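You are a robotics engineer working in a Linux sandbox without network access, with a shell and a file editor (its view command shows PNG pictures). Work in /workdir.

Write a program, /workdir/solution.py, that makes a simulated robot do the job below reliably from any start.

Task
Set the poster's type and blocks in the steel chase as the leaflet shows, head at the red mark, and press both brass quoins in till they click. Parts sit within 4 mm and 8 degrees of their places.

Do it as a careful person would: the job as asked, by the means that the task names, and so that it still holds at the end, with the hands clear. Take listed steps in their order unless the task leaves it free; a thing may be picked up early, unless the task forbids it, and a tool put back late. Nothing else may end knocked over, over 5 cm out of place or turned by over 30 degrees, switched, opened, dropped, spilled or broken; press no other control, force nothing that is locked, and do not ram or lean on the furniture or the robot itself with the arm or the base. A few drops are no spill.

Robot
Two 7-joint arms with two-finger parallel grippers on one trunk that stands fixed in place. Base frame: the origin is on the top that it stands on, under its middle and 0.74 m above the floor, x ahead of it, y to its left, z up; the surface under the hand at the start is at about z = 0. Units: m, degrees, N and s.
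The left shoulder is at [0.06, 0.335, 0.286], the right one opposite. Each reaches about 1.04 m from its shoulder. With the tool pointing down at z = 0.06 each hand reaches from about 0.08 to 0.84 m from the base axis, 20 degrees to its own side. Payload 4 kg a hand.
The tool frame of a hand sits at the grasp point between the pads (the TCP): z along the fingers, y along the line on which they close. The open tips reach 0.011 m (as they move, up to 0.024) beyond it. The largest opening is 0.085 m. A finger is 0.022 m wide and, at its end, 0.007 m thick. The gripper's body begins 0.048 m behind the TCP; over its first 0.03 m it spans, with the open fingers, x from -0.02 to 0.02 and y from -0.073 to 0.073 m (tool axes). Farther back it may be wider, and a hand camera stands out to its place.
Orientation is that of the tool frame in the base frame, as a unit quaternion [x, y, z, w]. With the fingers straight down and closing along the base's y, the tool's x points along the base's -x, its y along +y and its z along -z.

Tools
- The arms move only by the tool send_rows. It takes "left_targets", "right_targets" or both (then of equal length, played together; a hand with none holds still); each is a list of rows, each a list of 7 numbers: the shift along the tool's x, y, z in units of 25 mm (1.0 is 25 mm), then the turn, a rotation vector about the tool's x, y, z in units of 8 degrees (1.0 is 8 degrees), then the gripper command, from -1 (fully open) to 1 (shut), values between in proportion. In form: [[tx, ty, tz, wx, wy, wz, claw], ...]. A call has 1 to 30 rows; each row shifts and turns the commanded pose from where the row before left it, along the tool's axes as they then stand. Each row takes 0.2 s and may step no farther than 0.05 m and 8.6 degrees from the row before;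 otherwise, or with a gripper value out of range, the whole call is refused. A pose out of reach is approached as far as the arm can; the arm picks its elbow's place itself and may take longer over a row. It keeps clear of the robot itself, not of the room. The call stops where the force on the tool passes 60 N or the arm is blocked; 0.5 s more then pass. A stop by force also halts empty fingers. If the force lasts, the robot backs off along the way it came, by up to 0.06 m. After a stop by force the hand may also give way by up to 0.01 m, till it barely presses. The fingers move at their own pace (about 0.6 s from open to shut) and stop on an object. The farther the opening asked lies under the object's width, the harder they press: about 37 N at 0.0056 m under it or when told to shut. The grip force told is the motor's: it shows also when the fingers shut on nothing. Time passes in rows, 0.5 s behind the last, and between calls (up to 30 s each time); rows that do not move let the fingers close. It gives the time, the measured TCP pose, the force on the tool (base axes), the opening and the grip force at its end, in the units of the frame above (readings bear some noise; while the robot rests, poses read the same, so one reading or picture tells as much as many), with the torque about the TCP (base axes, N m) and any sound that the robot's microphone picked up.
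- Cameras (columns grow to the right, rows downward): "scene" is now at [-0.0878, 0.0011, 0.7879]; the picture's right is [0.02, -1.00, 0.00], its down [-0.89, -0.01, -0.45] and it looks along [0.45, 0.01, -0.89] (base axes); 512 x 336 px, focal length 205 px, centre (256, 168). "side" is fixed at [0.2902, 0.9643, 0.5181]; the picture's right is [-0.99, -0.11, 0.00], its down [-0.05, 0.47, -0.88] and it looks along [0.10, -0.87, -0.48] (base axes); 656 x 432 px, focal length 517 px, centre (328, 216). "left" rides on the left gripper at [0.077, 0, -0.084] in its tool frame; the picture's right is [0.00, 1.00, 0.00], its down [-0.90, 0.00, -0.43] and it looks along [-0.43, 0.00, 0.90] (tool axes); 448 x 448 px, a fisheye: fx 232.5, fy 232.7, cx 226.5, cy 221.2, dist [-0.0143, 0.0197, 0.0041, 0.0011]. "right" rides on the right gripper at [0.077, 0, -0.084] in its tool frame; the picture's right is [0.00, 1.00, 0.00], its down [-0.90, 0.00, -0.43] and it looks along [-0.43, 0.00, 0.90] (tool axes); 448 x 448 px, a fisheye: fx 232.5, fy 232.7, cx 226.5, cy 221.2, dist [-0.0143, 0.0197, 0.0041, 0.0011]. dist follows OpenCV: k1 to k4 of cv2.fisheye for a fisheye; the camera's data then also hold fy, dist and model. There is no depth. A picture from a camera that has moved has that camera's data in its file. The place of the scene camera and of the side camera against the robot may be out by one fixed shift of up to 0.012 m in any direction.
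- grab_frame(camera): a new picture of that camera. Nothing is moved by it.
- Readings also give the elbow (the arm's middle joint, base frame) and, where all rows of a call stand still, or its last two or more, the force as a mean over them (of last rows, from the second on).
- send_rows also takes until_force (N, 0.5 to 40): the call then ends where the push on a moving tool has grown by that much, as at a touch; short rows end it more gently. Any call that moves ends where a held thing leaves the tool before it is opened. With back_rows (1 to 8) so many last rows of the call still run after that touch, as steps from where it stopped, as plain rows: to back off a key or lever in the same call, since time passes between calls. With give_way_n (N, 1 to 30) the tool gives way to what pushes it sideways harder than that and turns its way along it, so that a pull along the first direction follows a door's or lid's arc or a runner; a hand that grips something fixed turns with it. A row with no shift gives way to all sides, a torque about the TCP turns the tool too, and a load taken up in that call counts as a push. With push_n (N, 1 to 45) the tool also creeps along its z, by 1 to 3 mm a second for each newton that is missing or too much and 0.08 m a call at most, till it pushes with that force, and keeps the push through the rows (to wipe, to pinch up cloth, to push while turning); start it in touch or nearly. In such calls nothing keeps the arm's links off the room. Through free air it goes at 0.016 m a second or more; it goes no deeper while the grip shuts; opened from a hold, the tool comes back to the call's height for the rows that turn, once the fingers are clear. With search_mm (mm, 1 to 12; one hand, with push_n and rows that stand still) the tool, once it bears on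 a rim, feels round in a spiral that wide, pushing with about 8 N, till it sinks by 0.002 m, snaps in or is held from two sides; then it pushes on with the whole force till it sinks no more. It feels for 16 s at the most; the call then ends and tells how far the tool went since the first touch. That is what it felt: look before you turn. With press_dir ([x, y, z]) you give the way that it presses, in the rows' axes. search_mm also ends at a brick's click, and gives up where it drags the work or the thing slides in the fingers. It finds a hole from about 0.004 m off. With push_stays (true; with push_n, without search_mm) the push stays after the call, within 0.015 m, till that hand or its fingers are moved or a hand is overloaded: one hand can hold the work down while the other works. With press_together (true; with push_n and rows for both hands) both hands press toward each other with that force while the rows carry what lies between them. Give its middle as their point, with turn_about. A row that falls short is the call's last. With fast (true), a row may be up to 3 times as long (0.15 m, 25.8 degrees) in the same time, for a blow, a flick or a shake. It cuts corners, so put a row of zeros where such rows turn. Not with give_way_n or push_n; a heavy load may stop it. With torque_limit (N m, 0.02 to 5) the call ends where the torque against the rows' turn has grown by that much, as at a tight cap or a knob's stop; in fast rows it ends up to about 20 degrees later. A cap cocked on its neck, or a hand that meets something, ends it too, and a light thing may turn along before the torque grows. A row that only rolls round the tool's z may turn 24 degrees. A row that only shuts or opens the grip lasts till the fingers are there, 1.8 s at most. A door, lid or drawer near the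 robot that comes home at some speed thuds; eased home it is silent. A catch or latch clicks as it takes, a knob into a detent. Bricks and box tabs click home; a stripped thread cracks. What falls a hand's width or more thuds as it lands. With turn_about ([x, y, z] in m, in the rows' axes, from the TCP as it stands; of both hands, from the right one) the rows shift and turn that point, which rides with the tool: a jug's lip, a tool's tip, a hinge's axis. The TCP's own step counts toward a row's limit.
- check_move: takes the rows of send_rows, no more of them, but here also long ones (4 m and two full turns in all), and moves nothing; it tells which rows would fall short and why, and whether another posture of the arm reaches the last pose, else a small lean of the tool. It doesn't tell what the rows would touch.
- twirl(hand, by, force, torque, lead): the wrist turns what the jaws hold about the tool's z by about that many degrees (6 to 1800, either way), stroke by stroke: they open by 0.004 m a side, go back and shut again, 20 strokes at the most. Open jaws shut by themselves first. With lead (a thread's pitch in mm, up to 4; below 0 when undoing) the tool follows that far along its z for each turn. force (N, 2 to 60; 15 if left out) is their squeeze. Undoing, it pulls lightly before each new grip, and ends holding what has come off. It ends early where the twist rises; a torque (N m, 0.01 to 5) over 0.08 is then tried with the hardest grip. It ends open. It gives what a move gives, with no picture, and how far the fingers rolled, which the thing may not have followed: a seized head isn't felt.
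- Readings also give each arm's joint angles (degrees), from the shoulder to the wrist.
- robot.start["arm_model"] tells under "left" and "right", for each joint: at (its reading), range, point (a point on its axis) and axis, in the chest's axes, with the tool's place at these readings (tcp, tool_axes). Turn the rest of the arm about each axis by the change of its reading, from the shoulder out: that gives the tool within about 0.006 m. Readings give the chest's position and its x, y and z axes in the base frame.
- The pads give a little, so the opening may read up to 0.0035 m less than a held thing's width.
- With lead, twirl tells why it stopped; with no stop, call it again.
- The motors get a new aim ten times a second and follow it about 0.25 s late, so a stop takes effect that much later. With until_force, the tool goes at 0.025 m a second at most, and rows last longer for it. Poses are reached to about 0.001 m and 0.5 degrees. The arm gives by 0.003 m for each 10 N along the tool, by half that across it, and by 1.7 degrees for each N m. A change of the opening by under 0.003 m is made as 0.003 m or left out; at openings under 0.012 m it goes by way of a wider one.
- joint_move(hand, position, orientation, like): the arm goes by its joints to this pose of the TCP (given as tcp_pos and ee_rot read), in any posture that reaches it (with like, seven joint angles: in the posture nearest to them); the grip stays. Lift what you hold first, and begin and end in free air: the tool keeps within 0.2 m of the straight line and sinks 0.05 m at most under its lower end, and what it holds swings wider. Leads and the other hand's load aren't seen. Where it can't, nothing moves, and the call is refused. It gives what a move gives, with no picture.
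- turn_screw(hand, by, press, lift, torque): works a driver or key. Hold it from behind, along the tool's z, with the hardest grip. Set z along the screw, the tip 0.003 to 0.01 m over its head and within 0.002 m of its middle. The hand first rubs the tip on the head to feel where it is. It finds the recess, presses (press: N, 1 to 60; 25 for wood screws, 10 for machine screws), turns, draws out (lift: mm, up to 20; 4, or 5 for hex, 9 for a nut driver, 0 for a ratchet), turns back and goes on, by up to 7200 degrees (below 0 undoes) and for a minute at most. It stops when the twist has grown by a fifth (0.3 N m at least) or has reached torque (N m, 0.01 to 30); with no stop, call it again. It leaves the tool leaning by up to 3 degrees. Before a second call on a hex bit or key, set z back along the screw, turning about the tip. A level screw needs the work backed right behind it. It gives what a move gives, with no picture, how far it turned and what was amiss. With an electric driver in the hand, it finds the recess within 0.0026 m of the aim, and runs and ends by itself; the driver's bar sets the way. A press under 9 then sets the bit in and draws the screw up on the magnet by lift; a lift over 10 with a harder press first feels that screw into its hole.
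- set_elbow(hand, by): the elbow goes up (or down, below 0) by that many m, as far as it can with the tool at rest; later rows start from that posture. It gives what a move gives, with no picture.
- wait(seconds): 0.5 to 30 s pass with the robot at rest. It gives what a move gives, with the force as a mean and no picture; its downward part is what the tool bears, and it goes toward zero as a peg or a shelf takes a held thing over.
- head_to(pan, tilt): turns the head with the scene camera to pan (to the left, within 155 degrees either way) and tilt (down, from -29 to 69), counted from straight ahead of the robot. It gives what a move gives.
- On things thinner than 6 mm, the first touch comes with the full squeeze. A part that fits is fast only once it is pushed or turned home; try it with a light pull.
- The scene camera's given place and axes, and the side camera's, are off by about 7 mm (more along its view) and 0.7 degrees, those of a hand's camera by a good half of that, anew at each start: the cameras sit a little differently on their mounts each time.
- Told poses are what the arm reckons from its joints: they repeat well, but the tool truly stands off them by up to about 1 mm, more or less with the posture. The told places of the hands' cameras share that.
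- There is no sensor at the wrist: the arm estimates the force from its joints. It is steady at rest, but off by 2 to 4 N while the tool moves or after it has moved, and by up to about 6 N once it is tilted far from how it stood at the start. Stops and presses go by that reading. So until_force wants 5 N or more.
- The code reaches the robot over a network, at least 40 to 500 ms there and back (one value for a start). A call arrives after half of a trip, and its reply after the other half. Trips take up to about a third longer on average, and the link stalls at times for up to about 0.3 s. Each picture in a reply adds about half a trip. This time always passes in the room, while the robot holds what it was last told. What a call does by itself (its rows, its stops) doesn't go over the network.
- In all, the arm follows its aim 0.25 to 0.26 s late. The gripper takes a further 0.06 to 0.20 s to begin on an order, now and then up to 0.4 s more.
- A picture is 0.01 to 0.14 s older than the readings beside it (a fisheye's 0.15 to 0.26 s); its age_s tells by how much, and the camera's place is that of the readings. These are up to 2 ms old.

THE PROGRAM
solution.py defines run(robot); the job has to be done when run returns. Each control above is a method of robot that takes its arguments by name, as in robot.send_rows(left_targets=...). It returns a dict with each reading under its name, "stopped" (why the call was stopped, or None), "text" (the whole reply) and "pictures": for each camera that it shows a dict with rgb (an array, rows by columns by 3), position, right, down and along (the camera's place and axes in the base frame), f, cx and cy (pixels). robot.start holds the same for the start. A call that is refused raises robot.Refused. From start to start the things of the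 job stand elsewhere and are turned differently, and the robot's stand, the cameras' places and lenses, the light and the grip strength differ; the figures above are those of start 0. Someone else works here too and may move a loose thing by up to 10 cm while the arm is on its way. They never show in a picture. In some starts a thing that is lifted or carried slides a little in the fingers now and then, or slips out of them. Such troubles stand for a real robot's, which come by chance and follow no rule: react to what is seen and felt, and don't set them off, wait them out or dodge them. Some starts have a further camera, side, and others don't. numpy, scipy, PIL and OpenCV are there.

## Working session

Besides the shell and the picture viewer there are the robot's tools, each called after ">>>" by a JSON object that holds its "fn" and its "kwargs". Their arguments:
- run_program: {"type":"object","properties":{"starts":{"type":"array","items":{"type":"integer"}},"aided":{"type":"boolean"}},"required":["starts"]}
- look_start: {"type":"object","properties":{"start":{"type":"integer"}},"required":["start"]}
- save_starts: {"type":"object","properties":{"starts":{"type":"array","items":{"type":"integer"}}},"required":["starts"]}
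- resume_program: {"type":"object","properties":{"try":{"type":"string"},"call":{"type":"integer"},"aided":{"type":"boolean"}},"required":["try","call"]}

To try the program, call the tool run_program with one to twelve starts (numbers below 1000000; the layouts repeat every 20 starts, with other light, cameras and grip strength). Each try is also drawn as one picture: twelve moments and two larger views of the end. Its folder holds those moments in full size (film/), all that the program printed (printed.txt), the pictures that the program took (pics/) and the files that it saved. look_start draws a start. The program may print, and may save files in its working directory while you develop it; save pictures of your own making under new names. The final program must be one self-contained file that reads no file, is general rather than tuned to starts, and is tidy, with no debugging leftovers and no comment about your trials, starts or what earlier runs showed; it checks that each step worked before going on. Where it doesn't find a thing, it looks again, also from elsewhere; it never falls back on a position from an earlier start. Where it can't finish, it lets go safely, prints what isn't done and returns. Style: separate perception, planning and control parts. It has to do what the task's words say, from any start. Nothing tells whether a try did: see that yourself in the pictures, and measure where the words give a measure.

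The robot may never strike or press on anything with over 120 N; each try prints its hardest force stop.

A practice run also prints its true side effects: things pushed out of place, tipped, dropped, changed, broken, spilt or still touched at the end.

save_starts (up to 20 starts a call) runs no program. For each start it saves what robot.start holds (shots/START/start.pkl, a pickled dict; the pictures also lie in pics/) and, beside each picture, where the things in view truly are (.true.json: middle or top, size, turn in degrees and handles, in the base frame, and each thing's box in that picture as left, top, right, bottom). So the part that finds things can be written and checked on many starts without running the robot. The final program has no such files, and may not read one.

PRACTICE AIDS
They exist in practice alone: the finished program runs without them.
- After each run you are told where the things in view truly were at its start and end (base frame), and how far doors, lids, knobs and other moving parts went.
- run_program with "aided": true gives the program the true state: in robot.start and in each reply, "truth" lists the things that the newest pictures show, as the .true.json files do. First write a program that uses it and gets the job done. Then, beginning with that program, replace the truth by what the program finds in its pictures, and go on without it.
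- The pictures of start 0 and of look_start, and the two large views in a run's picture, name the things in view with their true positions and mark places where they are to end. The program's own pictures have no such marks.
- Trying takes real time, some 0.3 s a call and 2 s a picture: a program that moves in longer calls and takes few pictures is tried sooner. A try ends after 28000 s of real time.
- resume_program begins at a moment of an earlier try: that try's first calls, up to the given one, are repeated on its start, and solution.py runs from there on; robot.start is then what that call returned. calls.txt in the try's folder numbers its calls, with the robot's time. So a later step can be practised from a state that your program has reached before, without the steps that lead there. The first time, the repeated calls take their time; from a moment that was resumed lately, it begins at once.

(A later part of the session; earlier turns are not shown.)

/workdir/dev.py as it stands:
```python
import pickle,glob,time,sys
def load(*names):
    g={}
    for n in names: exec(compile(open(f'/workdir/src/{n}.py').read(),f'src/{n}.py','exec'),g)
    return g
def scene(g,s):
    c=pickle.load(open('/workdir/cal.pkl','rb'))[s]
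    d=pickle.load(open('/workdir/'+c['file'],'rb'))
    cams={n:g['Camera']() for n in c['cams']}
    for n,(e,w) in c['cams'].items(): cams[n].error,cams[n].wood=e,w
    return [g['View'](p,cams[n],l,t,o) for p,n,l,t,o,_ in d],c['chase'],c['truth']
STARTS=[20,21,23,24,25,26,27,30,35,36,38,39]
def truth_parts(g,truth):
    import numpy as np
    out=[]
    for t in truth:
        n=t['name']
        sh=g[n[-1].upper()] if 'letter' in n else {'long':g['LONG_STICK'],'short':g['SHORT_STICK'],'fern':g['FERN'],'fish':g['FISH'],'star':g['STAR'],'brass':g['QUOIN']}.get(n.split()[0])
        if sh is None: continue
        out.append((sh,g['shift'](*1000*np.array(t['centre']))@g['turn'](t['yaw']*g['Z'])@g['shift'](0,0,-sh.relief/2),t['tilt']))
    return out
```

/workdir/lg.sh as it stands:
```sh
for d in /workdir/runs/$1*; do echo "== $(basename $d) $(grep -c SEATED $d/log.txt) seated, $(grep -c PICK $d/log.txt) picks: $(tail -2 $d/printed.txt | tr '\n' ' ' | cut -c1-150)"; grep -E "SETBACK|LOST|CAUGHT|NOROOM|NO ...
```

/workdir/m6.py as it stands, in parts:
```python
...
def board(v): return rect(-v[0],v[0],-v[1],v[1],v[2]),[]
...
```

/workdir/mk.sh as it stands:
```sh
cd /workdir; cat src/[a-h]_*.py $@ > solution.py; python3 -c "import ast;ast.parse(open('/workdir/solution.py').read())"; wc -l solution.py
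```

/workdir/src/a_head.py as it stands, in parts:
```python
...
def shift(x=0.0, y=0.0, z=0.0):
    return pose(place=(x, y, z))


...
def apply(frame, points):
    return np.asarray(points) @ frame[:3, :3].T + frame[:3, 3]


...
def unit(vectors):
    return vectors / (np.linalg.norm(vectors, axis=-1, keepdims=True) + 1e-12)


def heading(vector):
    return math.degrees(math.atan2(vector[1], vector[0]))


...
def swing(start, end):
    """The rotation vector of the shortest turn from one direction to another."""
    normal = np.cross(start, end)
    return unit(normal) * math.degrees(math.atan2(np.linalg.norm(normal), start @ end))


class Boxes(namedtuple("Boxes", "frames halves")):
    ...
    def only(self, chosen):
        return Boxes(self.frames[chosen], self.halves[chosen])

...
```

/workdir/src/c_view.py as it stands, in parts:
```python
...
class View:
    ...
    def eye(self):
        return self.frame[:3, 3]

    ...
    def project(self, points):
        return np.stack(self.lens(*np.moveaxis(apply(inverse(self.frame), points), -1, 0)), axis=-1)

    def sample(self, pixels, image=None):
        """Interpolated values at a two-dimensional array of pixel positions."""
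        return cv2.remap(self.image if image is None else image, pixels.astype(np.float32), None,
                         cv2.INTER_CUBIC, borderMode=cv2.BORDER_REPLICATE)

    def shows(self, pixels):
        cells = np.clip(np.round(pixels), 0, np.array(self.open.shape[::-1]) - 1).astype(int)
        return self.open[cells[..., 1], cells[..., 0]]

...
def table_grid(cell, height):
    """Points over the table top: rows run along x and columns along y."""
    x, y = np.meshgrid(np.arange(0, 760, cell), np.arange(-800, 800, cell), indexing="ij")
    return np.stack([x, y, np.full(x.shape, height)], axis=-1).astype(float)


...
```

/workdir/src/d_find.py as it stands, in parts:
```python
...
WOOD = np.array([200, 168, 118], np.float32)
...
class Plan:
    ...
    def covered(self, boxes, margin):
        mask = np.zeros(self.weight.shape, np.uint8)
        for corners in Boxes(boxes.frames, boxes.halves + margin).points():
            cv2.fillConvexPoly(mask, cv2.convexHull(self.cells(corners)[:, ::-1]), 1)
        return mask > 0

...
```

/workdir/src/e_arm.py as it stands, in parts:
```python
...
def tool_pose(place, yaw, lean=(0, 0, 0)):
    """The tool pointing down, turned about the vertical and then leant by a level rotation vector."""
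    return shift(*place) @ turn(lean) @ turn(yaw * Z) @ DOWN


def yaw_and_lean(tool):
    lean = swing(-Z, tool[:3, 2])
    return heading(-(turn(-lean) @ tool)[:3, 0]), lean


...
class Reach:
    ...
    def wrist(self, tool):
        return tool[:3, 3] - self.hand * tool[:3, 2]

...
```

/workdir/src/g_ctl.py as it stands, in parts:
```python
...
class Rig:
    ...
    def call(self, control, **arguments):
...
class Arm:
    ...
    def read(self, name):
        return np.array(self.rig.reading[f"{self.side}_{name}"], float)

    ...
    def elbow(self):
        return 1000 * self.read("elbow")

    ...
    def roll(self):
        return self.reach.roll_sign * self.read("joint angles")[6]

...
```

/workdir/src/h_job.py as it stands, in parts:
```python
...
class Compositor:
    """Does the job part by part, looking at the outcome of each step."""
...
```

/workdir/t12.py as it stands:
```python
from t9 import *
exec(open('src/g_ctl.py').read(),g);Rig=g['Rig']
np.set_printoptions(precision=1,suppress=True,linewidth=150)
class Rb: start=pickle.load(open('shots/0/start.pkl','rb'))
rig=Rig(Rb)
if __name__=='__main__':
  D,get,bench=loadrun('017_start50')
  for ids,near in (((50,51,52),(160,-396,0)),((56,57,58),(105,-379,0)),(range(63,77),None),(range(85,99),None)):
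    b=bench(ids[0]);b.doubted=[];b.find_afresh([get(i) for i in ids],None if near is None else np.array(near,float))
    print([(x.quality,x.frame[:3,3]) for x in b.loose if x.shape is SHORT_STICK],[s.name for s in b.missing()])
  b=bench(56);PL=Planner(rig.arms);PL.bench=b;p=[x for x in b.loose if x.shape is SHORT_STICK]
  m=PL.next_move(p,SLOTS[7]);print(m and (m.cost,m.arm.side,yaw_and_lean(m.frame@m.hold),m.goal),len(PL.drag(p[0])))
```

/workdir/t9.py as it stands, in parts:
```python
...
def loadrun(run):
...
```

```bash
cd /workdir; cp -r src bak/src_018; ls runs | grep 018 | tr '\n' ' '; ls runs/018_start52 2>/dev/null; df -h . | tail -1; du -sh runs; sh lg.sh 018 9 150
```

```text
018_start45 018_start50 018_start52 018_start53 018_start54 018_start55 018_start56 018_start57 018_start58 018_start59 018_start60 log.txt
pics
printed.txt
solution.py
/dev/vda        252G  4.1G   78G   5% /
2.6G	runs
== 018_start45 19 seated, 26 picks: The forme is set and both quoins have clicked. 
1092 SETBACK # 575 stopped in row 8 (right hand): the arm was blocked (hand on something outside); the comman
== 018_start50 19 seated, 22 picks: The forme is set and both quoins have clicked. 
234   push 1 from [0.5, -1.3, 0.2, -0.1, 0.1, 0.3]
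658   recheck v 71 letter L ('LOST', [0.03, 0.02])
== 018_start52 0 seated, 1 picks: 
== 018_start53 19 seated, 28 picks: The forme is set and both quoins have clicked. 
834   check right hand would fall short: row 16 (row 16: joint 6, 7 at its end (1 is at the shoulder); short by 0.037 m and 2.0 degrees; anoth
834   check right hand would fall short: row 15, 16 (row 15: joint 6, 7 at its end (1 is at the shoulder); short by 0.024 m and 3.0 degrees; a
834   check right hand would fall short: row 16 (row 16: joint 6, 7 at its end (1 is at the shoulder); short by 0.032 m and 0.0 degrees; anoth
834   check right hand would fall short: row 13, 14, 15, 16 (row 13: joint 6, 7 at its end (1 is at the shoulder); short by 0.008 m and 0.0 de
834   check right hand would fall short: row 9, 10, 11, 12 (row 9: joint 6, 7 at its end (1 is at the shoulder); short by 0.018 m and 0.0 degr
834   check right hand would fall short: row 15, 16, 17 (row 15: joint 6, 7 at its end (1 is at the shoulder); short by 0.008 m and 0.0 degree
834   check right hand would fall short: row 17, 19 (row 17: joint 6, 7 at its end (1 is at the shoulder); short by 0.032 m and 2.0 degrees; a
834   check right hand would fall short: row 16, 17, 19 (row 16: joint 6, 7 at its end (1 is at the shoulder); short by 0.014 m and 2.0 degree
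834   check right hand would fall short: row 17, 19 (row 17: joint 6, 7 at its end (1 is at the shoulder); short by 0.025 m and 0.0 degrees; a
== 018_start54 19 seated, 24 picks: The forme is set and both quoins have clicked. 
108   check left hand would fall short: row 3, 4, 5 (row 3: the arm would meet the robot's body; short by 0.03 m and 0.0 degrees; another post
108   check left hand would fall short: row 3, 4, 5 (row 3: the arm would meet the robot's body; short by 0.028 m and 0.0 degrees; another pos
108   check left hand would fall short: row 3, 4, 5 (row 3: the arm would meet the robot's body; short by 0.03 m and 0.0 degrees; another post
141   recheck v 19 letter T ('LOST', [0.01, 0.04])
168 SETBACK # 88 stopped in row 6 (left hand): the held thing left the tool; the commanded pose is now the 
1007   push 1 from [2.4, 0.1, -0.3, -0.0, 0.3, -0.2]
== 018_start55 19 seated, 31 picks: The forme is set and both quoins have clicked. 
713 SETBACK # 433 stopped in row 11 (left hand): the held thing left the tool; the commanded pose is now the
832 SETBACK # 504 stopped in row 7 (left hand): the arm was blocked (hand on something outside); the command
851 SETBACK # 520 stopped in row 7 (left hand): the arm was blocked (hand on something outside); the command
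972 NOROOM long stick
1047 SETBACK # 640 the grip is not as wide as the part
== 018_start56 19 seated, 26 picks: The forme is set and both quoins have clicked. 
788   push 1 from [2.9, -0.3, -0.1, -0.0, 0.4, -0.0]
== 018_start57 19 seated, 28 picks: The forme is set and both quoins have clicked. 
192   check right hand would fall short: row 29, 30 (row 29: the arm would meet the other arm; short by 0.004 m and 1.0 degrees; no clear post
256   push 1 from [0.8, -1.7, 0.0, -0.0, 0.3, 0.7]
307   push 1 from [0.8, -2.3, 0.2, -0.1, -0.2, 0.0]
838   push 1 from [2.7, -0.2, -0.3, 0.0, 0.0, -0.0]
879 NOROOM long stick
901 NOROOM long stick
983   recheck v 107 quoin ('LOST', [0.0, 0.6])
== 018_start58 1 seated, 1 picks: 
== 018_start59 18 seated, 20 picks: The hand could not be parked: there is no clear way Not set: quoin 
217   check right hand would fall short: row 29, 30 (row 29: the arm would meet the other arm; short by 0.013 m and 4.0 degrees; no clear post
217   check right hand would fall short: row 29, 30 (row 29: the arm would meet the other arm; short by 0.033 m and 5.0 degrees; no clear post
217   check right hand would fall short: row 30 (row 30: the arm would meet the other arm; short by 0.027 m and 0.0 degrees; no clear posture 
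217   check right hand would fall short: row 29, 30 (row 29: the arm would meet the other arm; short by 0.034 m and 7.0 degrees; no clear post
217   check right hand would fall short: row 28, 29, 30 (row 28: the arm would meet the other arm; short by 0.009 m and 1.0 degrees; no clear 
217   check right hand would fall short: row 29, 30 (row 29: the arm would meet the other arm; short by 0.041 m and 0.0 degrees; no clear post
217   check right hand would fall short: row 28, 29, 30 (row 28: the arm would meet the other arm; short by 0.019 m and 1.0 degrees; no clear 
217   check right hand would fall short: row 28, 29, 30 (row 28: the arm would meet the other arm; short by 0.019 m and 0.0 degrees; no clear 
217   check right hand would fall short: row 28, 29, 30 (row 28: the arm would meet the other arm; short by 0.004 m and 0.0 degrees; no clear 
== 018_start60 0 seated, 1 picks: 
```

```bash
cd /workdir && tail -qn2 runs/018_start{52,58,60}/log.txt | cut -c1-150; cat runs/018_start{52,58,60}/printed.txt | head; f(){ awk -v a=$2 -v b=$3 '$1>=a && $1<=b' runs/018_start$1/log.txt | sed -E 's/would fall short: row [0-9, ]+\(row [0-9]+://' | cut -c1-${4:-140} | awk '{k=$2 $3 $4 $5 $6; if(k!=p || $2!="check")print; p=k}' | grep -v creep | head -${5:-14}; echo; }; f 53 815 900; grep -m1 -n "no clear" runs/018_start59/log.txt; f 59 217 240 150 5; f 45 1075 1095; f 55 820 860; f 55 960 985; f 57 865 915
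```

```text
144   creep [-1.1, -0.5, -0.2] F [0.0, -3.0, 2.0]
147   push 0 from [1.0, -12.4, 0.0, 0.0, 0.0, 0.1]
149   inspect v 22 letter T (0.95, [0.9, 0.5, -0.3, -0.1, 0.1, -0.1])
149 SEATED # 89 letter T [0.8, 0.2, -0.3, -0.1, 0.1, -0.0] steps 3 cpu 31
126   push 0 from [-0.1, -12.2, 0.0, -0.0, 0.0, 0.2]
130   elbow 0.069
816   width 0.0 err [0.5, -0.1, -0.3, -0.3, 0.0, -0.0]
819   inhand v 94 (0.8, [0.8, -0.2, -1.2, -0.0, 2.1, 0.0])
819   chase [370.5, 29.9, 10.6] -89.97 0.91 
827   # 547 send_rows  HEARD snap
829   press 32 [281.4, 73.4, 51.3] F [-4.0, -2.0, 1.0] True
832 SEATED # 550 quoin [0.6, -1.2, 0.1, -0.0, 0.0, 0.1] steps 2 cpu 88
834   elbow 0.111
834   check right hand  joint 6, 7 at its end (1 is at the shoulder); short by 0.037 m and 2.0 degrees; anoth
834 SETBACK # 575 there is no clear way
844   elbow 0.061
844   check right hand  joint 6, 7 at its end (1 is at the shoulder); short by 0.004 m and 4.0 degr
844   check right hand  joint 7 at its end (1 is at the shoulder); short by 0.009 
844   check right hand  joint 6, 7 at its end (1 is at the shoulder); short by 0.004 m and 4.0 degr
844   check right hand  joint 7 at its end (1 is at the shoulder); short by 0.009 

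31:217   check right hand would fall short: row 29, 30 (row 29: the arm would meet the other arm; short by 0.013 m and 4.0 degrees; no clear post
217   check right hand  the arm would meet the other arm; short by 0.013 m and 4.0 degrees; no clear post
217 SETBACK # 129 there is no clear way
240 find v 29 0 of 0 []

1075   # 567 send_rows  HEARD snap
1078   press 32 [281.3, 23.4, 51.6] F [-2.0, -2.0, 2.0] True
1081 SEATED # 570 quoin [1.4, -1.4, 0.1, -0.0, 0.1, -0.2] steps 2 cpu 96
1087   recheck v 97 quoin (0.79, [0.6, -0.1, -0.1, -0.0, -2.1, -0.0])
1087 PICK # 573 quoin right cost 39.4 at [501.0, -437.0, 15.0] lean 35.0 roll -1.0 goal [486.0, -368.0, 14.0]
1092   # 575 send_rows stopped in row 8 (right hand): the arm was blocked (hand on something outsi 
1092 SETBACK # 575 stopped in row 8 (right hand): the arm was blocked (hand on something outside); the comman

828   recheck v 89 star ornament (0.79, [0.1, -1.3, 0.5, -0.9, 0.3, -0.0])
828 PICK # 502 star ornament left cost 43.7 at [544.0, 439.0, 11.0] lean 35.0 roll 21.0 goal [463.0, 235.0, 17.0]
832   # 504 send_rows stopped in row 7 (left hand): the arm was blocked (hand on something outsid 
832 SETBACK # 504 stopped in row 7 (left hand): the arm was blocked (hand on something outside); the command
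843 find v 92 1 of 1 [('star ornament', 0.86, [543.0, 439.0, 11.0], -0.0)]
848   recheck v 93 star ornament (0.77, [0.1, -0.0, -0.3, -0.1, 0.2, 0.0])
848 PICK # 518 star ornament left cost 57.5 at [543.0, 439.0, 11.0] lean 35.0 roll 23.0 goal [493.0, 235.0, 17.0]
851   # 520 send_rows stopped in row 7 (left hand): the arm was blocked (hand on something outsid 
851 SETBACK # 520 stopped in row 7 (left hand): the arm was blocked (hand on something outside); the command

963   recheck v 105 long stick (0.95, [-1.5, -0.2, -0.2, -0.0, -0.3, -0.1])
963 PICK # 591 long stick right cost 8.2 at [508.0, -170.0, 14.0] lean 0.0 roll -44.0 goal False
968   width 0.1 err [-0.1, -1.0, -0.3, 0.1, -0.1, -0.1]
972   inhand v 106 (0.96, [0.1, 0.1, 3.1, 0.0, -5.0, -0.3])
972 NOROOM long stick
976   inhand v 107 (0.88, [-0.0, -0.2, -0.6, 0.0, -0.6, 0.0])

870   recheck v 95 long stick (1.0, [-4.5, 1.5, 0.1, 0.0, 0.2, -0.3])
870 PICK # 542 long stick right cost 12.8 at [481.0, -237.0, 7.0] lean 0.0 roll -68.0 goal False
875   width 0.0 err [-0.0, 0.4, 0.1, 0.2, -0.1, 0.2]
879   inhand v 96 (0.99, [5.6, 0.1, 4.4, -0.0, 0.9, -0.2])
879 NOROOM long stick
883   inhand v 97 (0.88, [-0.0, -0.3, 1.0, 0.0, -0.8, 0.2])
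892   recheck v 98 long stick (0.83, [-0.0, -0.0, -0.1, 0.0, -0.0, 0.0])
892 PICK # 558 long stick right cost 4.3 at [432.0, -222.0, 13.0] lean 0.0 roll -59.0 goal False
898   width 0.0 err [0.4, 0.2, 0.6, -0.1, -0.1, -0.1]
901   inhand v 99 (0.89, [-5.5, -0.2, 3.2, 0.0, -3.4, 0.1])
901 NOROOM long stick
906   inhand v 100 (0.72, [0.0, 0.8, -2.2, -0.0, 0.7, -0.0])
915   recheck v 101 long stick (0.94, [-8.6, -1.1, -0.3, 0.1, 0.2, -0.3])
915 PICK # 574 long stick right cost 4.4 at [435.0, -214.0, 13.0] lean 0.0 roll -40.0 goal False
```

```bash
cd /workdir && cat > t15.py <<'E'
from t9 import *
ims=[]
for run,i in (('018_start45',98),('018_start55',90)):
    D,get,bench=loadrun(run);b=bench(i);k=next(k for k,x in enumerate(D) if x['state'])
    g_=table_grid(2,6);acc=0;w=0
    for v in map(get,range(1,k)):
        px=v.project(g_);st=(v.eye[2])/np.linalg.norm(v.eye-g_,axis=2);ww=v.shows(px)*(st>.4)*st**8
        acc=acc+v.sample(px)*ww[...,None];w=w+ww
    im=np.clip(acc/(w[...,None]+1e-9),0,255).astype(np.uint8)
    im[np.abs(b.clutter)<=2]=(255,0,0);im[(b.plan.covered(b.fixtures.only(slice(1,None)),0)^b.plan.covered(b.fixtures.only(slice(1,None)),2))]=(0,0,255)
    ims.append(np.hstack([im[::-1,::-1],D[i]['picture']['rgb'][:380]]))
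cv2.imwrite('v/a.png',np.vstack(ims)[...,::-1])
E
python3 t15.py; grep -h "^57[56] " runs/018_start45/calls.txt
```

```text
575 1091.9 s send_rows
576 1093.4 s send_rows
```

View /workdir/v/a.png

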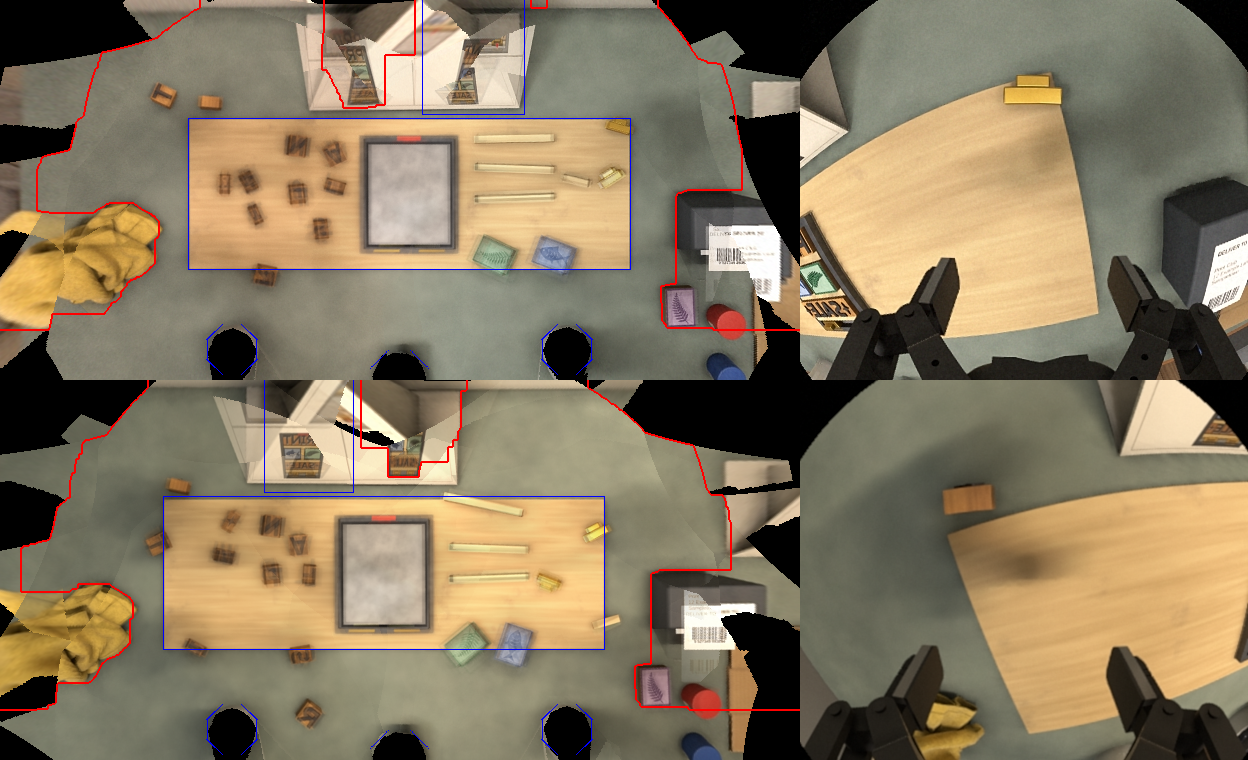

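```bash
cd /workdir && cat > t16.py <<'E'
from t9 import *
np.set_printoptions(precision=2,suppress=True,linewidth=170)
for d in sorted(glob.glob('runs/01[378]_*/bench.pkl'))[::1]:
    run=d.split('/')[1]
    D,get,bench=loadrun(run);k=next(k for k,x in enumerate(D) if x['state']);b=bench(k);far=b.board@shift(0,b.board_half[1]);o=[]
    for pts in ([(x,y,0) for x in (-330,-290,290,330) for y in (100,140,180)],[(x,28+z*.58,z) for x in (-190,-170,-20,20,170,190) for z in (10,20,30)],[(x,228,z) for x in (-400,-350,350,400) for z in (30,50)]):
        S_=[]
        for v in map(get,range(1,k)):
            px=v.project(apply(far,np.array(pts,float)));c=v.sample(px[None],cv2.GaussianBlur(v.image,(0,0),1.5))[0][v.shows(px)]
            l=np.log((c*WOOD/v.camera.wood+10)/178);S_+=list(np.stack([l[:,0]-l[:,1],l[:,1]-l[:,2],l[:,1]],1))
        o.append(np.median(S_,0))
    print(run[4:],np.round(far[:2,3]),*o)
E
python3 t16.py
```

```text
start41 [522.  28.] [-0.03  0.12 -0.25] [0.03 0.09 0.13] [ 0.01  0.06 -0.17]
start42 [520. -20.] [-0.04  0.11 -0.36] [0.05 0.1  0.05] [ 0.04  0.09 -0.19]
start48 [520.  80.] [-0.05  0.12 -0.34] [0.05 0.12 0.14] nan
start43 [520.  80.] [-0.05  0.11 -0.34] [0.05 0.1  0.16] [ 0.02  0.08 -0.12]
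start44 [472.  29.] [-0.05  0.11 -0.29] [ 0.04  0.11 -0.26] [ 0.02  0.06 -0.31]
start45 [520. -20.] [-0.06  0.09 -0.37] [0.03 0.08 0.12] [ 0.02  0.08 -0.24]
start46 [520. -19.] [-0.06  0.1  -0.37] [0.03 0.09 0.1 ] [ 0.02  0.09 -0.13]
start47 [ 520. -120.] [-0.05  0.1  -0.34] [0.05 0.1  0.15] [ 0.03  0.1  -0.09]
start49 [520.  79.] [-0.04  0.1  -0.35] [0.05 0.09 0.11] [ 0.01  0.07 -0.19]
start50 [470. -70.] [-0.05  0.12 -0.36] [0.05 0.11 0.09] [ 0.03  0.11 -0.15]
start51 [ 520. -120.] [-0.05  0.11 -0.29] [0.05 0.11 0.14] [ 0.03  0.11 -0.08]
start45 [520. -20.] [-0.06  0.1  -0.38] [0.03 0.08 0.13] [ 0.02  0.08 -0.18]
start50 [470. -70.] [-0.05  0.12 -0.36] [0.05 0.11 0.09] [ 0.03  0.11 -0.15]
start53 [520.  30.] [-0.05  0.13 -0.31] [0.04 0.11 0.11] [ 0.02  0.06 -0.12]
start54 [470.  30.] [-0.05  0.11 -0.33] [0.04 0.09 0.11] [ 0.02  0.09 -0.09]
start55 [524.  31.] [-0.05  0.1  -0.27] [ 0.03  0.11 -0.22] [ 0.01  0.07 -0.25]
start56 [524. -20.] [-0.05  0.1  -0.33] [0.05 0.1  0.13] [ 0.03  0.1  -0.15]
start57 [520. -21.] [-0.06  0.1  -0.42] [0.05 0.11 0.1 ] [ 0.03  0.12 -0.21]
start59 [520.  30.] [-0.04  0.11 -0.32] [0.05 0.09 0.14] [ 0.02  0.07 -0.13]
numpy/_core/fromnumeric.py:3860: RuntimeWarning: Mean of empty slice.
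  return _methods._mean(a, axis=axis, dtype=dtype,
numpy/_core/_methods.py:144: RuntimeWarning: invalid value encountered in scalar divide
  ret = ret.dtype.type(ret / rcount)
```

```bash
cd /workdir && cat > t17.py <<'E'
from t12 import *
print(np.array(Rb.start['arm_model']['right']['range']).T)
def info(run,ids):
    D,get,bench=loadrun(run)
    for i in ids:
        d=D[i];side=d['state']['arm'];a=rig.arms[side=='right'];r=a.reach
        el=[np.array(l[1]) for l in d['limbs'] if l[2]==62][side=='right'];t=d['tool']
        ax=unit(r.wrist(t)-r.shoulder);pr=lambda p:unit((p-r.shoulder)-ax*((p-r.shoulder)@ax))
        sw=swing(pr(r.elbow(t)),pr(el))@ax
        print(run,i,d['call'],side,t[:3,3],np.round(yaw_and_lean(t)[0]),yaw_and_lean(t)[1][:2],'roll',round(r.roll(t)),'true',round(-heading((r.wrist(t)-el)@t[:3,:3])),'elbow',el,'swivel',round(sw))
info('018_start53',[93,94,95,96,97,98]);D=loadrun('018_start59')[0];info('018_start59',range(len(D)-5,len(D)))
E
python3 t17.py; grep -v check runs/018_start59/log.txt | grep -A6 "SEATED.*quoin" | cut -c1-120;  grep -A3 "SEATED.*quoin" runs/018_start59/log.txt| cut -c1-200
```

```text
[[-175. -126. -175.    2. -175. -117. -175.]
 [ 175.  126.  175.  145.  175.  117.  175.]]
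018_start53 93 537 right [ 487.1 -144.7   93.6] -150.0 [0.3 0.1] roll -6 true 37 elbow [ 381.  -405.1  547. ] swivel 46
018_start53 94 543 right [282.4  71.4  92.6] -90.0 [0.2 0.1] roll -29 true 21 elbow [ 388.  -203.   516.9] swivel 55
018_start53 95 631 right [263.7  44.6 131. ] -90.0 [-0.2  0.1] roll -28 true 14 elbow [ 333.1 -223.   587. ] swivel 42
018_start53 96 735 right [366.3 -11.6 130.4] -75.0 [0.2 0.3] roll -59 true 5 elbow [ 471.1 -300.9  370. ] swivel 94
018_start53 97 739 right [ 424.3 -415.4   76. ] -119.0 [-5.8  7.9] roll -60 true 5 elbow [ 335.1 -649.   274. ] swivel 106
018_start53 98 771 right [ 312.9 -475.5  132. ] -150.0 [-0.3 -0.1] roll -59 true 26 elbow [ 137.9 -730.   390.3] swivel 96
018_start59 133 1891 left [265.4 313.  130.8] 120.0 [0.4 0.2] roll 53 true 123 elbow [147.8  72.1 606.9] swivel 53
018_start59 134 1943 left [261.8 239.2 131.2] -105.0 [0.  0.2] roll -100 true 4 elbow [204.1 -58.9 359.1] swivel 110
018_start59 135 2049 left [248.8 213.9 130.4] -105.0 [-0.1  0.1] roll -107 true 4 elbow [193.2 -68.9 314.9] swivel 121
018_start59 136 2128 left [256.9 142.5 130.5] -135.0 [ 0.1 -0.1] roll -90 true 5 elbow [ 63.  -87.1 344.1] swivel 108
018_start59 137 2309 left [241.5 140.4 131. ] -135.0 [ 0.1 -0.1] roll -93 true 5 elbow [ 47.9 -88.  338.9] swivel 110
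1141 SEATED # 632 quoin [-0.6, -0.6, -0.0, 0.0, 0.0, 0.1] steps 2 cpu 94
1141 SETBACK # 656 there is no clear way
1159 SETBACK # 682 there is no clear way
1159 SETBACK # 706 there is no clear way
1192 SETBACK # 733 there is no clear way
1192 SETBACK # 757 there is no clear way
1192 SETBACK # 781 there is no clear way
1141 SEATED # 632 quoin [-0.6, -0.6, -0.0, 0.0, 0.0, 0.1] steps 2 cpu 94
1141   check left hand would fall short: row 28, 29 (row 28: joint 6, 7 at its end (1 is at the shoulder); short by 0.015 m and 6.0 degrees; an
1141   check left hand would fall short: row 29, 30 (row 29: joint 6, 7 at its end (1 is at the shoulder); short by 0.014 m and 14.0 degrees; a
1141   check left hand would fall short: row 19, 20, 21, 22, 23, 24, 25, 26, 27, 28, 29, 30 (row 19: joint 6, 7 at its end (1 is at the shoulde
```

```bash
cd /workdir && cat > t17.py <<'E'
from t12 import *
for d in sorted(glob.glob('runs/01[78]_*/bench.pkl')):
    run=d.split('/')[1];D,get,bench=loadrun(run);o=[];S_=[]
    for i,d in enumerate(D):
        if not d['state']: continue
        side=d['state']['arm'];a=rig.arms[side=='right'];r=a.reach
        el=[np.array(l[1]) for l in d['limbs'] if l[2]==62][side=='right'];t=d['tool']
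        ax=unit(r.wrist(t)-r.shoulder);pr=lambda p:unit((p-r.shoulder)-ax*((p-r.shoulder)@ax))
        sw=swing(pr(r.elbow(t)),pr(el))@ax;S_.append(abs(sw))
        bend=swing(unit(r.wrist(t)-el),t[:3,2]);down=bend@unit(np.cross(el-r.shoulder,r.wrist(t)-el))
        if down<25: o.append((i,side[0],round(np.linalg.norm(bend)),round(down),round(sw)))
    print(run[4:],np.percentile(S_,[50,90,100]),o[:6])
E
python3 t17.py; grep -c elbow runs/018*/log.txt | tr '\n' ' '; grep -E "PICK|elbow" runs/018_start53/log.txt | awk '$1>740 && $1<835' | cut -c1-130;  grep -E "PICK|elbow" runs/018_start59/log.txt | awk '$1>1040 && $1<1200' | cut -c1-130
```

```text
start43 [15.5 26.6 44.1] [(27, 'l', 23, 23, -1), (45, 'r', 24, 24, -1)]
start44 [11.3 27.5 69.2] [(66, 'l', 26, 24, 10), (70, 'l', 25, 24, 3), (83, 'r', 17, 17, -5), (96, 'r', 68, 15, 22)]
start45 [14.4 21.9 53.8] [(27, 'l', 25, 24, -8), (111, 'l', 26, 22, 0), (127, 'l', 34, 15, -19), (128, 'l', 39, 20, -19), (133, 'l', 42, 24, -19), (152, 'l', 31, 24, -11)]
start46 [15.9 30.7 61.1] [(84, 'l', 19, 14, 1)]
start47 [ 6.2 22.1 39.3] [(44, 'r', 36, 24, -12)]
start49 [12.8 25.4 48.8] [(46, 'l', 25, 23, -22), (53, 'r', 25, 25, -2)]
start50 [ 8.7 30.6 83.7] [(46, 'l', 27, 22, -24), (134, 'l', 80, 24, -56), (207, 'r', 18, 17, -1)]
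start51 [ 9.1 33.7 46.2] [(47, 'r', 23, 23, 3), (79, 'l', 25, 25, -8), (80, 'l', 17, 17, -7), (89, 'l', 13, 13, 7), (90, 'l', 32, 22, 23)]
start45 [14.3 24.2 50.4] [(27, 'l', 25, 25, -7)]
start50 [13.3 27.2 43.1] [(46, 'l', 24, 23, -16), (59, 'r', 22, 22, 6)]
start53 [ 14.9  66.3 127.4] [(79, 'l', 25, 25, 3), (97, 'r', 119, 24, 106), (108, 'r', 119, 25, 127)]
start54 [12.7 28.  41.3] [(57, 'r', 23, 23, -1), (75, 'l', 26, 25, -10), (101, 'l', 41, 10, -22)]
start55 [13.3 31.7 52.9] [(50, 'l', 18, 17, -32), (120, 'l', 55, 24, -20)]
start56 [11.7 23.6 58.4] []
start57 [11.1 19.6 55.9] [(27, 'r', 51, 25, 31), (28, 'r', 37, 23, 34), (59, 'r', 24, 23, 7), (85, 'l', 22, 22, -4), (111, 'l', 27, 23, -13), (112, 'l', 51, 22, -1)]
start59 [ 12.4  54.1 121.2] [(34, 'l', 23, 23, -1), (86, 'l', 26, 24, -10), (98, 'l', 21, 21, 34), (102, 'l', 2, 2, -23)]
runs/018_start45/log.txt:4 runs/018_start50/log.txt:7 runs/018_start52/log.txt:3 runs/018_start53/log.txt:67 runs/018_start54/log.txt:6 runs/018_start55/log.txt:6 runs/018_start56/log.txt:5 runs/018_start57/log.txt:5 runs/018_start58/log.txt:3 runs/018_start59/log.txt:57 runs/018_start60/log.txt:2 749 PICK # 497 long stick right cost 7.9 at [492.0, -157.0, 14.0] lean 0.0 roll -25.0 goal False
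787 PICK # 522 quoin right cost 35.3 at [534.0, -277.0, 12.0] lean 45.0 roll 115.0 goal [486.0, -144.0, 14.0]
811 PICK # 537 quoin right cost 5.5 at [486.0, -144.0, 13.0] lean 0.0 roll -143.0 goal False
834   elbow 0.111
1109   elbow 0.094
```

```bash
cd /workdir && cat > src/t_joint.py <<'E'


def run(robot):
    c = Compositor(robot); arm = c.rig.arms[1]
    def jm(place, yaw, like, lean=(0,0,0)):
        t = tool_pose(place, yaw, lean); t0 = c.rig.reading['clock']
        try:
            r = c.rig.call('joint_move', hand='right', position=(t[:3,3]/1000).tolist(), orientation=Rotation.from_matrix(t[:3,:3]).as_quat().tolist(), like=like)
            print(place, like, '->', arm.read('joint angles').round(), round(r['clock']-t0,1), r['stopped'], r['text'][:150].replace('\n',' | '))
        except Setback as s: print(place, like, s)
        arm.aim = arm.tool
    print(np.round(robot.start['arm_model']['right']['axis'],1).tolist(), np.round(robot.start['arm_model']['left']['axis'][0],1))
    jm((333,-525,360),60,[-35,15,0,85,0,80,90])
    jm((333,-525,360),60,[-35,15,0,85,170,-80,-90])
    jm((333,-525,360),60,[-35,15,0,85,0,80,90])
    jm((300,0,360),-75,[10,50,90,85,130,-80,-90])
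    jm((333,-525,360),60,[-35,15,0,85,0,80,90])
    jm((300,0,360),-75,[90,80,-90,85,-130,-80,90])
    jm((333,-525,360),60,[-35,15,0,85,0,80,90])
E
sh mk.sh src/t_joint.py
```

```text
1972 solution.py
```

>>> {"fn": "run_program", "kwargs": {"starts": [0], "aided": true}}

```text
start 0: the program ran to its end; ended at 87 s after 7 calls; force stops 0; side effects: none; picture: runs/019_start0/film.png
truly, at the start (base frame, m): steel chase middle [0.37, 0.08, 0.014], turned -90.0 degrees; wood letter p middle [0.37, 0.305, 0.018], turned -84.0 degrees; wood letter r middle [0.132, 0.257, 0.012], turned -167.0 degrees; wood letter i middle [0.315, 0.372, 0.018], turned -41.0 degrees; wood letter n middle [0.465, 0.305, 0.018], turned -97.0 degrees; wood letter t middle [0.491, 0.504, 0.018], turned 44.0 degrees; long spacing stick middle [0.48, -0.13, 0.013], turned -89.0 degrees; fern picture block middle [0.216, -0.088, 0.017], turned -164.0 degrees; short spacing stick middle [0.318, -0.326, 0.013], turned -160.0 degrees; fish picture block middle [0.235, -0.192, 0.018], turned 113.0 degrees; long spacing stick middle [0.422, -0.13, 0.013], turned -92.0 degrees; star ornament middle [0.43, 0.365, 0.018], turned -36.0 degrees; wood letter s middle [0.241, 0.234, 0.018], turned -164.0 degrees; wood letter a middle [0.443, 0.224, 0.018], turned 111.0 degrees; wood letter l middle [0.37, 0.23, 0.018], turned -93.0 degrees; wood letter e middle [0.37, 0.38, 0.018], turned -99.0 degrees
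truly, at the end (base frame, m): steel chase middle [0.37, 0.08, 0.014], turned -90.0 degrees; wood letter p middle [0.37, 0.305, 0.018], turned -84.0 degrees; wood letter r middle [0.132, 0.257, 0.012], turned -167.0 degrees; wood letter i middle [0.315, 0.372, 0.018], turned -41.0 degrees; wood letter n middle [0.465, 0.305, 0.018], turned -97.0 degrees; wood letter t middle [0.491, 0.504, 0.018], turned 44.0 degrees; long spacing stick middle [0.48, -0.13, 0.013], turned -89.0 degrees; fern picture block middle [0.216, -0.088, 0.017], turned -164.0 degrees; short spacing stick middle [0.318, -0.326, 0.013], turned -160.0 degrees; fish picture block middle [0.235, -0.192, 0.018], turned 113.0 degrees; long spacing stick middle [0.422, -0.13, 0.013], turned -92.0 degrees; star ornament middle [0.43, 0.365, 0.018], turned -36.0 degrees; wood letter s middle [0.241, 0.234, 0.018], turned -164.0 degrees; wood letter a middle [0.443, 0.224, 0.018], turned 111.0 degrees; wood letter l middle [0.37, 0.23, 0.018], turned -93.0 degrees; wood letter e middle [0.37, 0.38, 0.018], turned -99.0 degrees
[[0.0, 0.0, 1.0], [-0.5, 0.9, 0.0], [-0.2, -0.1, -1.0], [-0.7, 0.7, 0.1], [-0.7, -0.7, 0.1], [-0.7, 0.7, 0.0], [-0.0, -0.0, 1.0]] [ 0.  0. -1.]
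(333, -525, 360) [-35, 15, 0, 85, 0, 80, 90] -> [-156.  -36.  -71.   92.  -34.   99.  -38.] 9.5 None clock: 9.5 | left_tcp_pos: [0.5038, 0.5212, 0.2777] | left_ee_rot: [-0.001, 1.0, 0.0, 0.0] | left_force: [0.1, -0.1, 0.0] | left_ft_torque: [-0.02, 0.02, 0.0]
(333, -525, 360) [-35, 15, 0, 85, 170, -80, -90] -> [-76.   6. -44.  92.   4.  83. -88.] 4.4 None clock: 13.9 | left_tcp_pos: [0.5038, 0.5212, 0.2778] | left_ee_rot: [-0.001, 1.0, 0.0, 0.0] | left_force: [0.1, -0.1, 0.0] | left_ft_torque: [-0.02, 0.02, 0.0
(333, -525, 360) [-35, 15, 0, 85, 0, 80, 90] -> [-156.  -36.  -72.   92.  -34.   99.  -38.] 4.4 None clock: 18.3 | left_tcp_pos: [0.5038, 0.5212, 0.2778] | left_ee_rot: [-0.001, 1.0, 0.0, 0.0] | left_force: [0.1, 0.0, 0.0] | left_ft_torque: [-0.03, 0.02, 0.0]
(300, 0, 360) [10, 50, 90, 85, 130, -80, -90] -> [  90.   16.   49.   83.  168.  -87. -116.] 24.4 None clock: 42.7 | left_tcp_pos: [0.5038, 0.5212, 0.2778] | left_ee_rot: [-0.001, 1.0, 0.0, 0.0] | left_force: [0.2, 0.0, 0.0] | left_ft_torque: [-0.03, 0.03, -0.0
(333, -525, 360) [-35, 15, 0, 85, 0, 80, 90] -> [-155.  -35.  -72.   92.  -34.   99.  -38.] 16.0 None clock: 58.7 | left_tcp_pos: [0.5038, 0.5212, 0.2778] | left_ee_rot: [-0.001, 1.0, 0.0, 0.0] | left_force: [0.2, -0.2, 0.0] | left_ft_torque: [0.0, 0.03, 0.0] | 
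(300, 0, 360) [90, 80, -90, 85, -130, -80, 90] -> [  14.   57. -116.   80. -123. -117.  174.] 14.5 None clock: 73.2 | left_tcp_pos: [0.5038, 0.5212, 0.2777] | left_ee_rot: [-0.001, 1.0, 0.0, 0.0] | left_force: [0.1, -0.1, 0.1] | left_ft_torque: [-0.02, 0.03, -0.
(333, -525, 360) [-35, 15, 0, 85, 0, 80, 90] -> [-155.  -36.  -71.   92.  -34.   99.  -38.] 13.6 None clock: 86.8 | left_tcp_pos: [0.5038, 0.5212, 0.2778] | left_ee_rot: [-0.001, 1.0, 0.0, 0.0] | left_force: [0.2, 0.0, 0.1] | left_ft_torque: [-0.03, 0.04, -0.0
```

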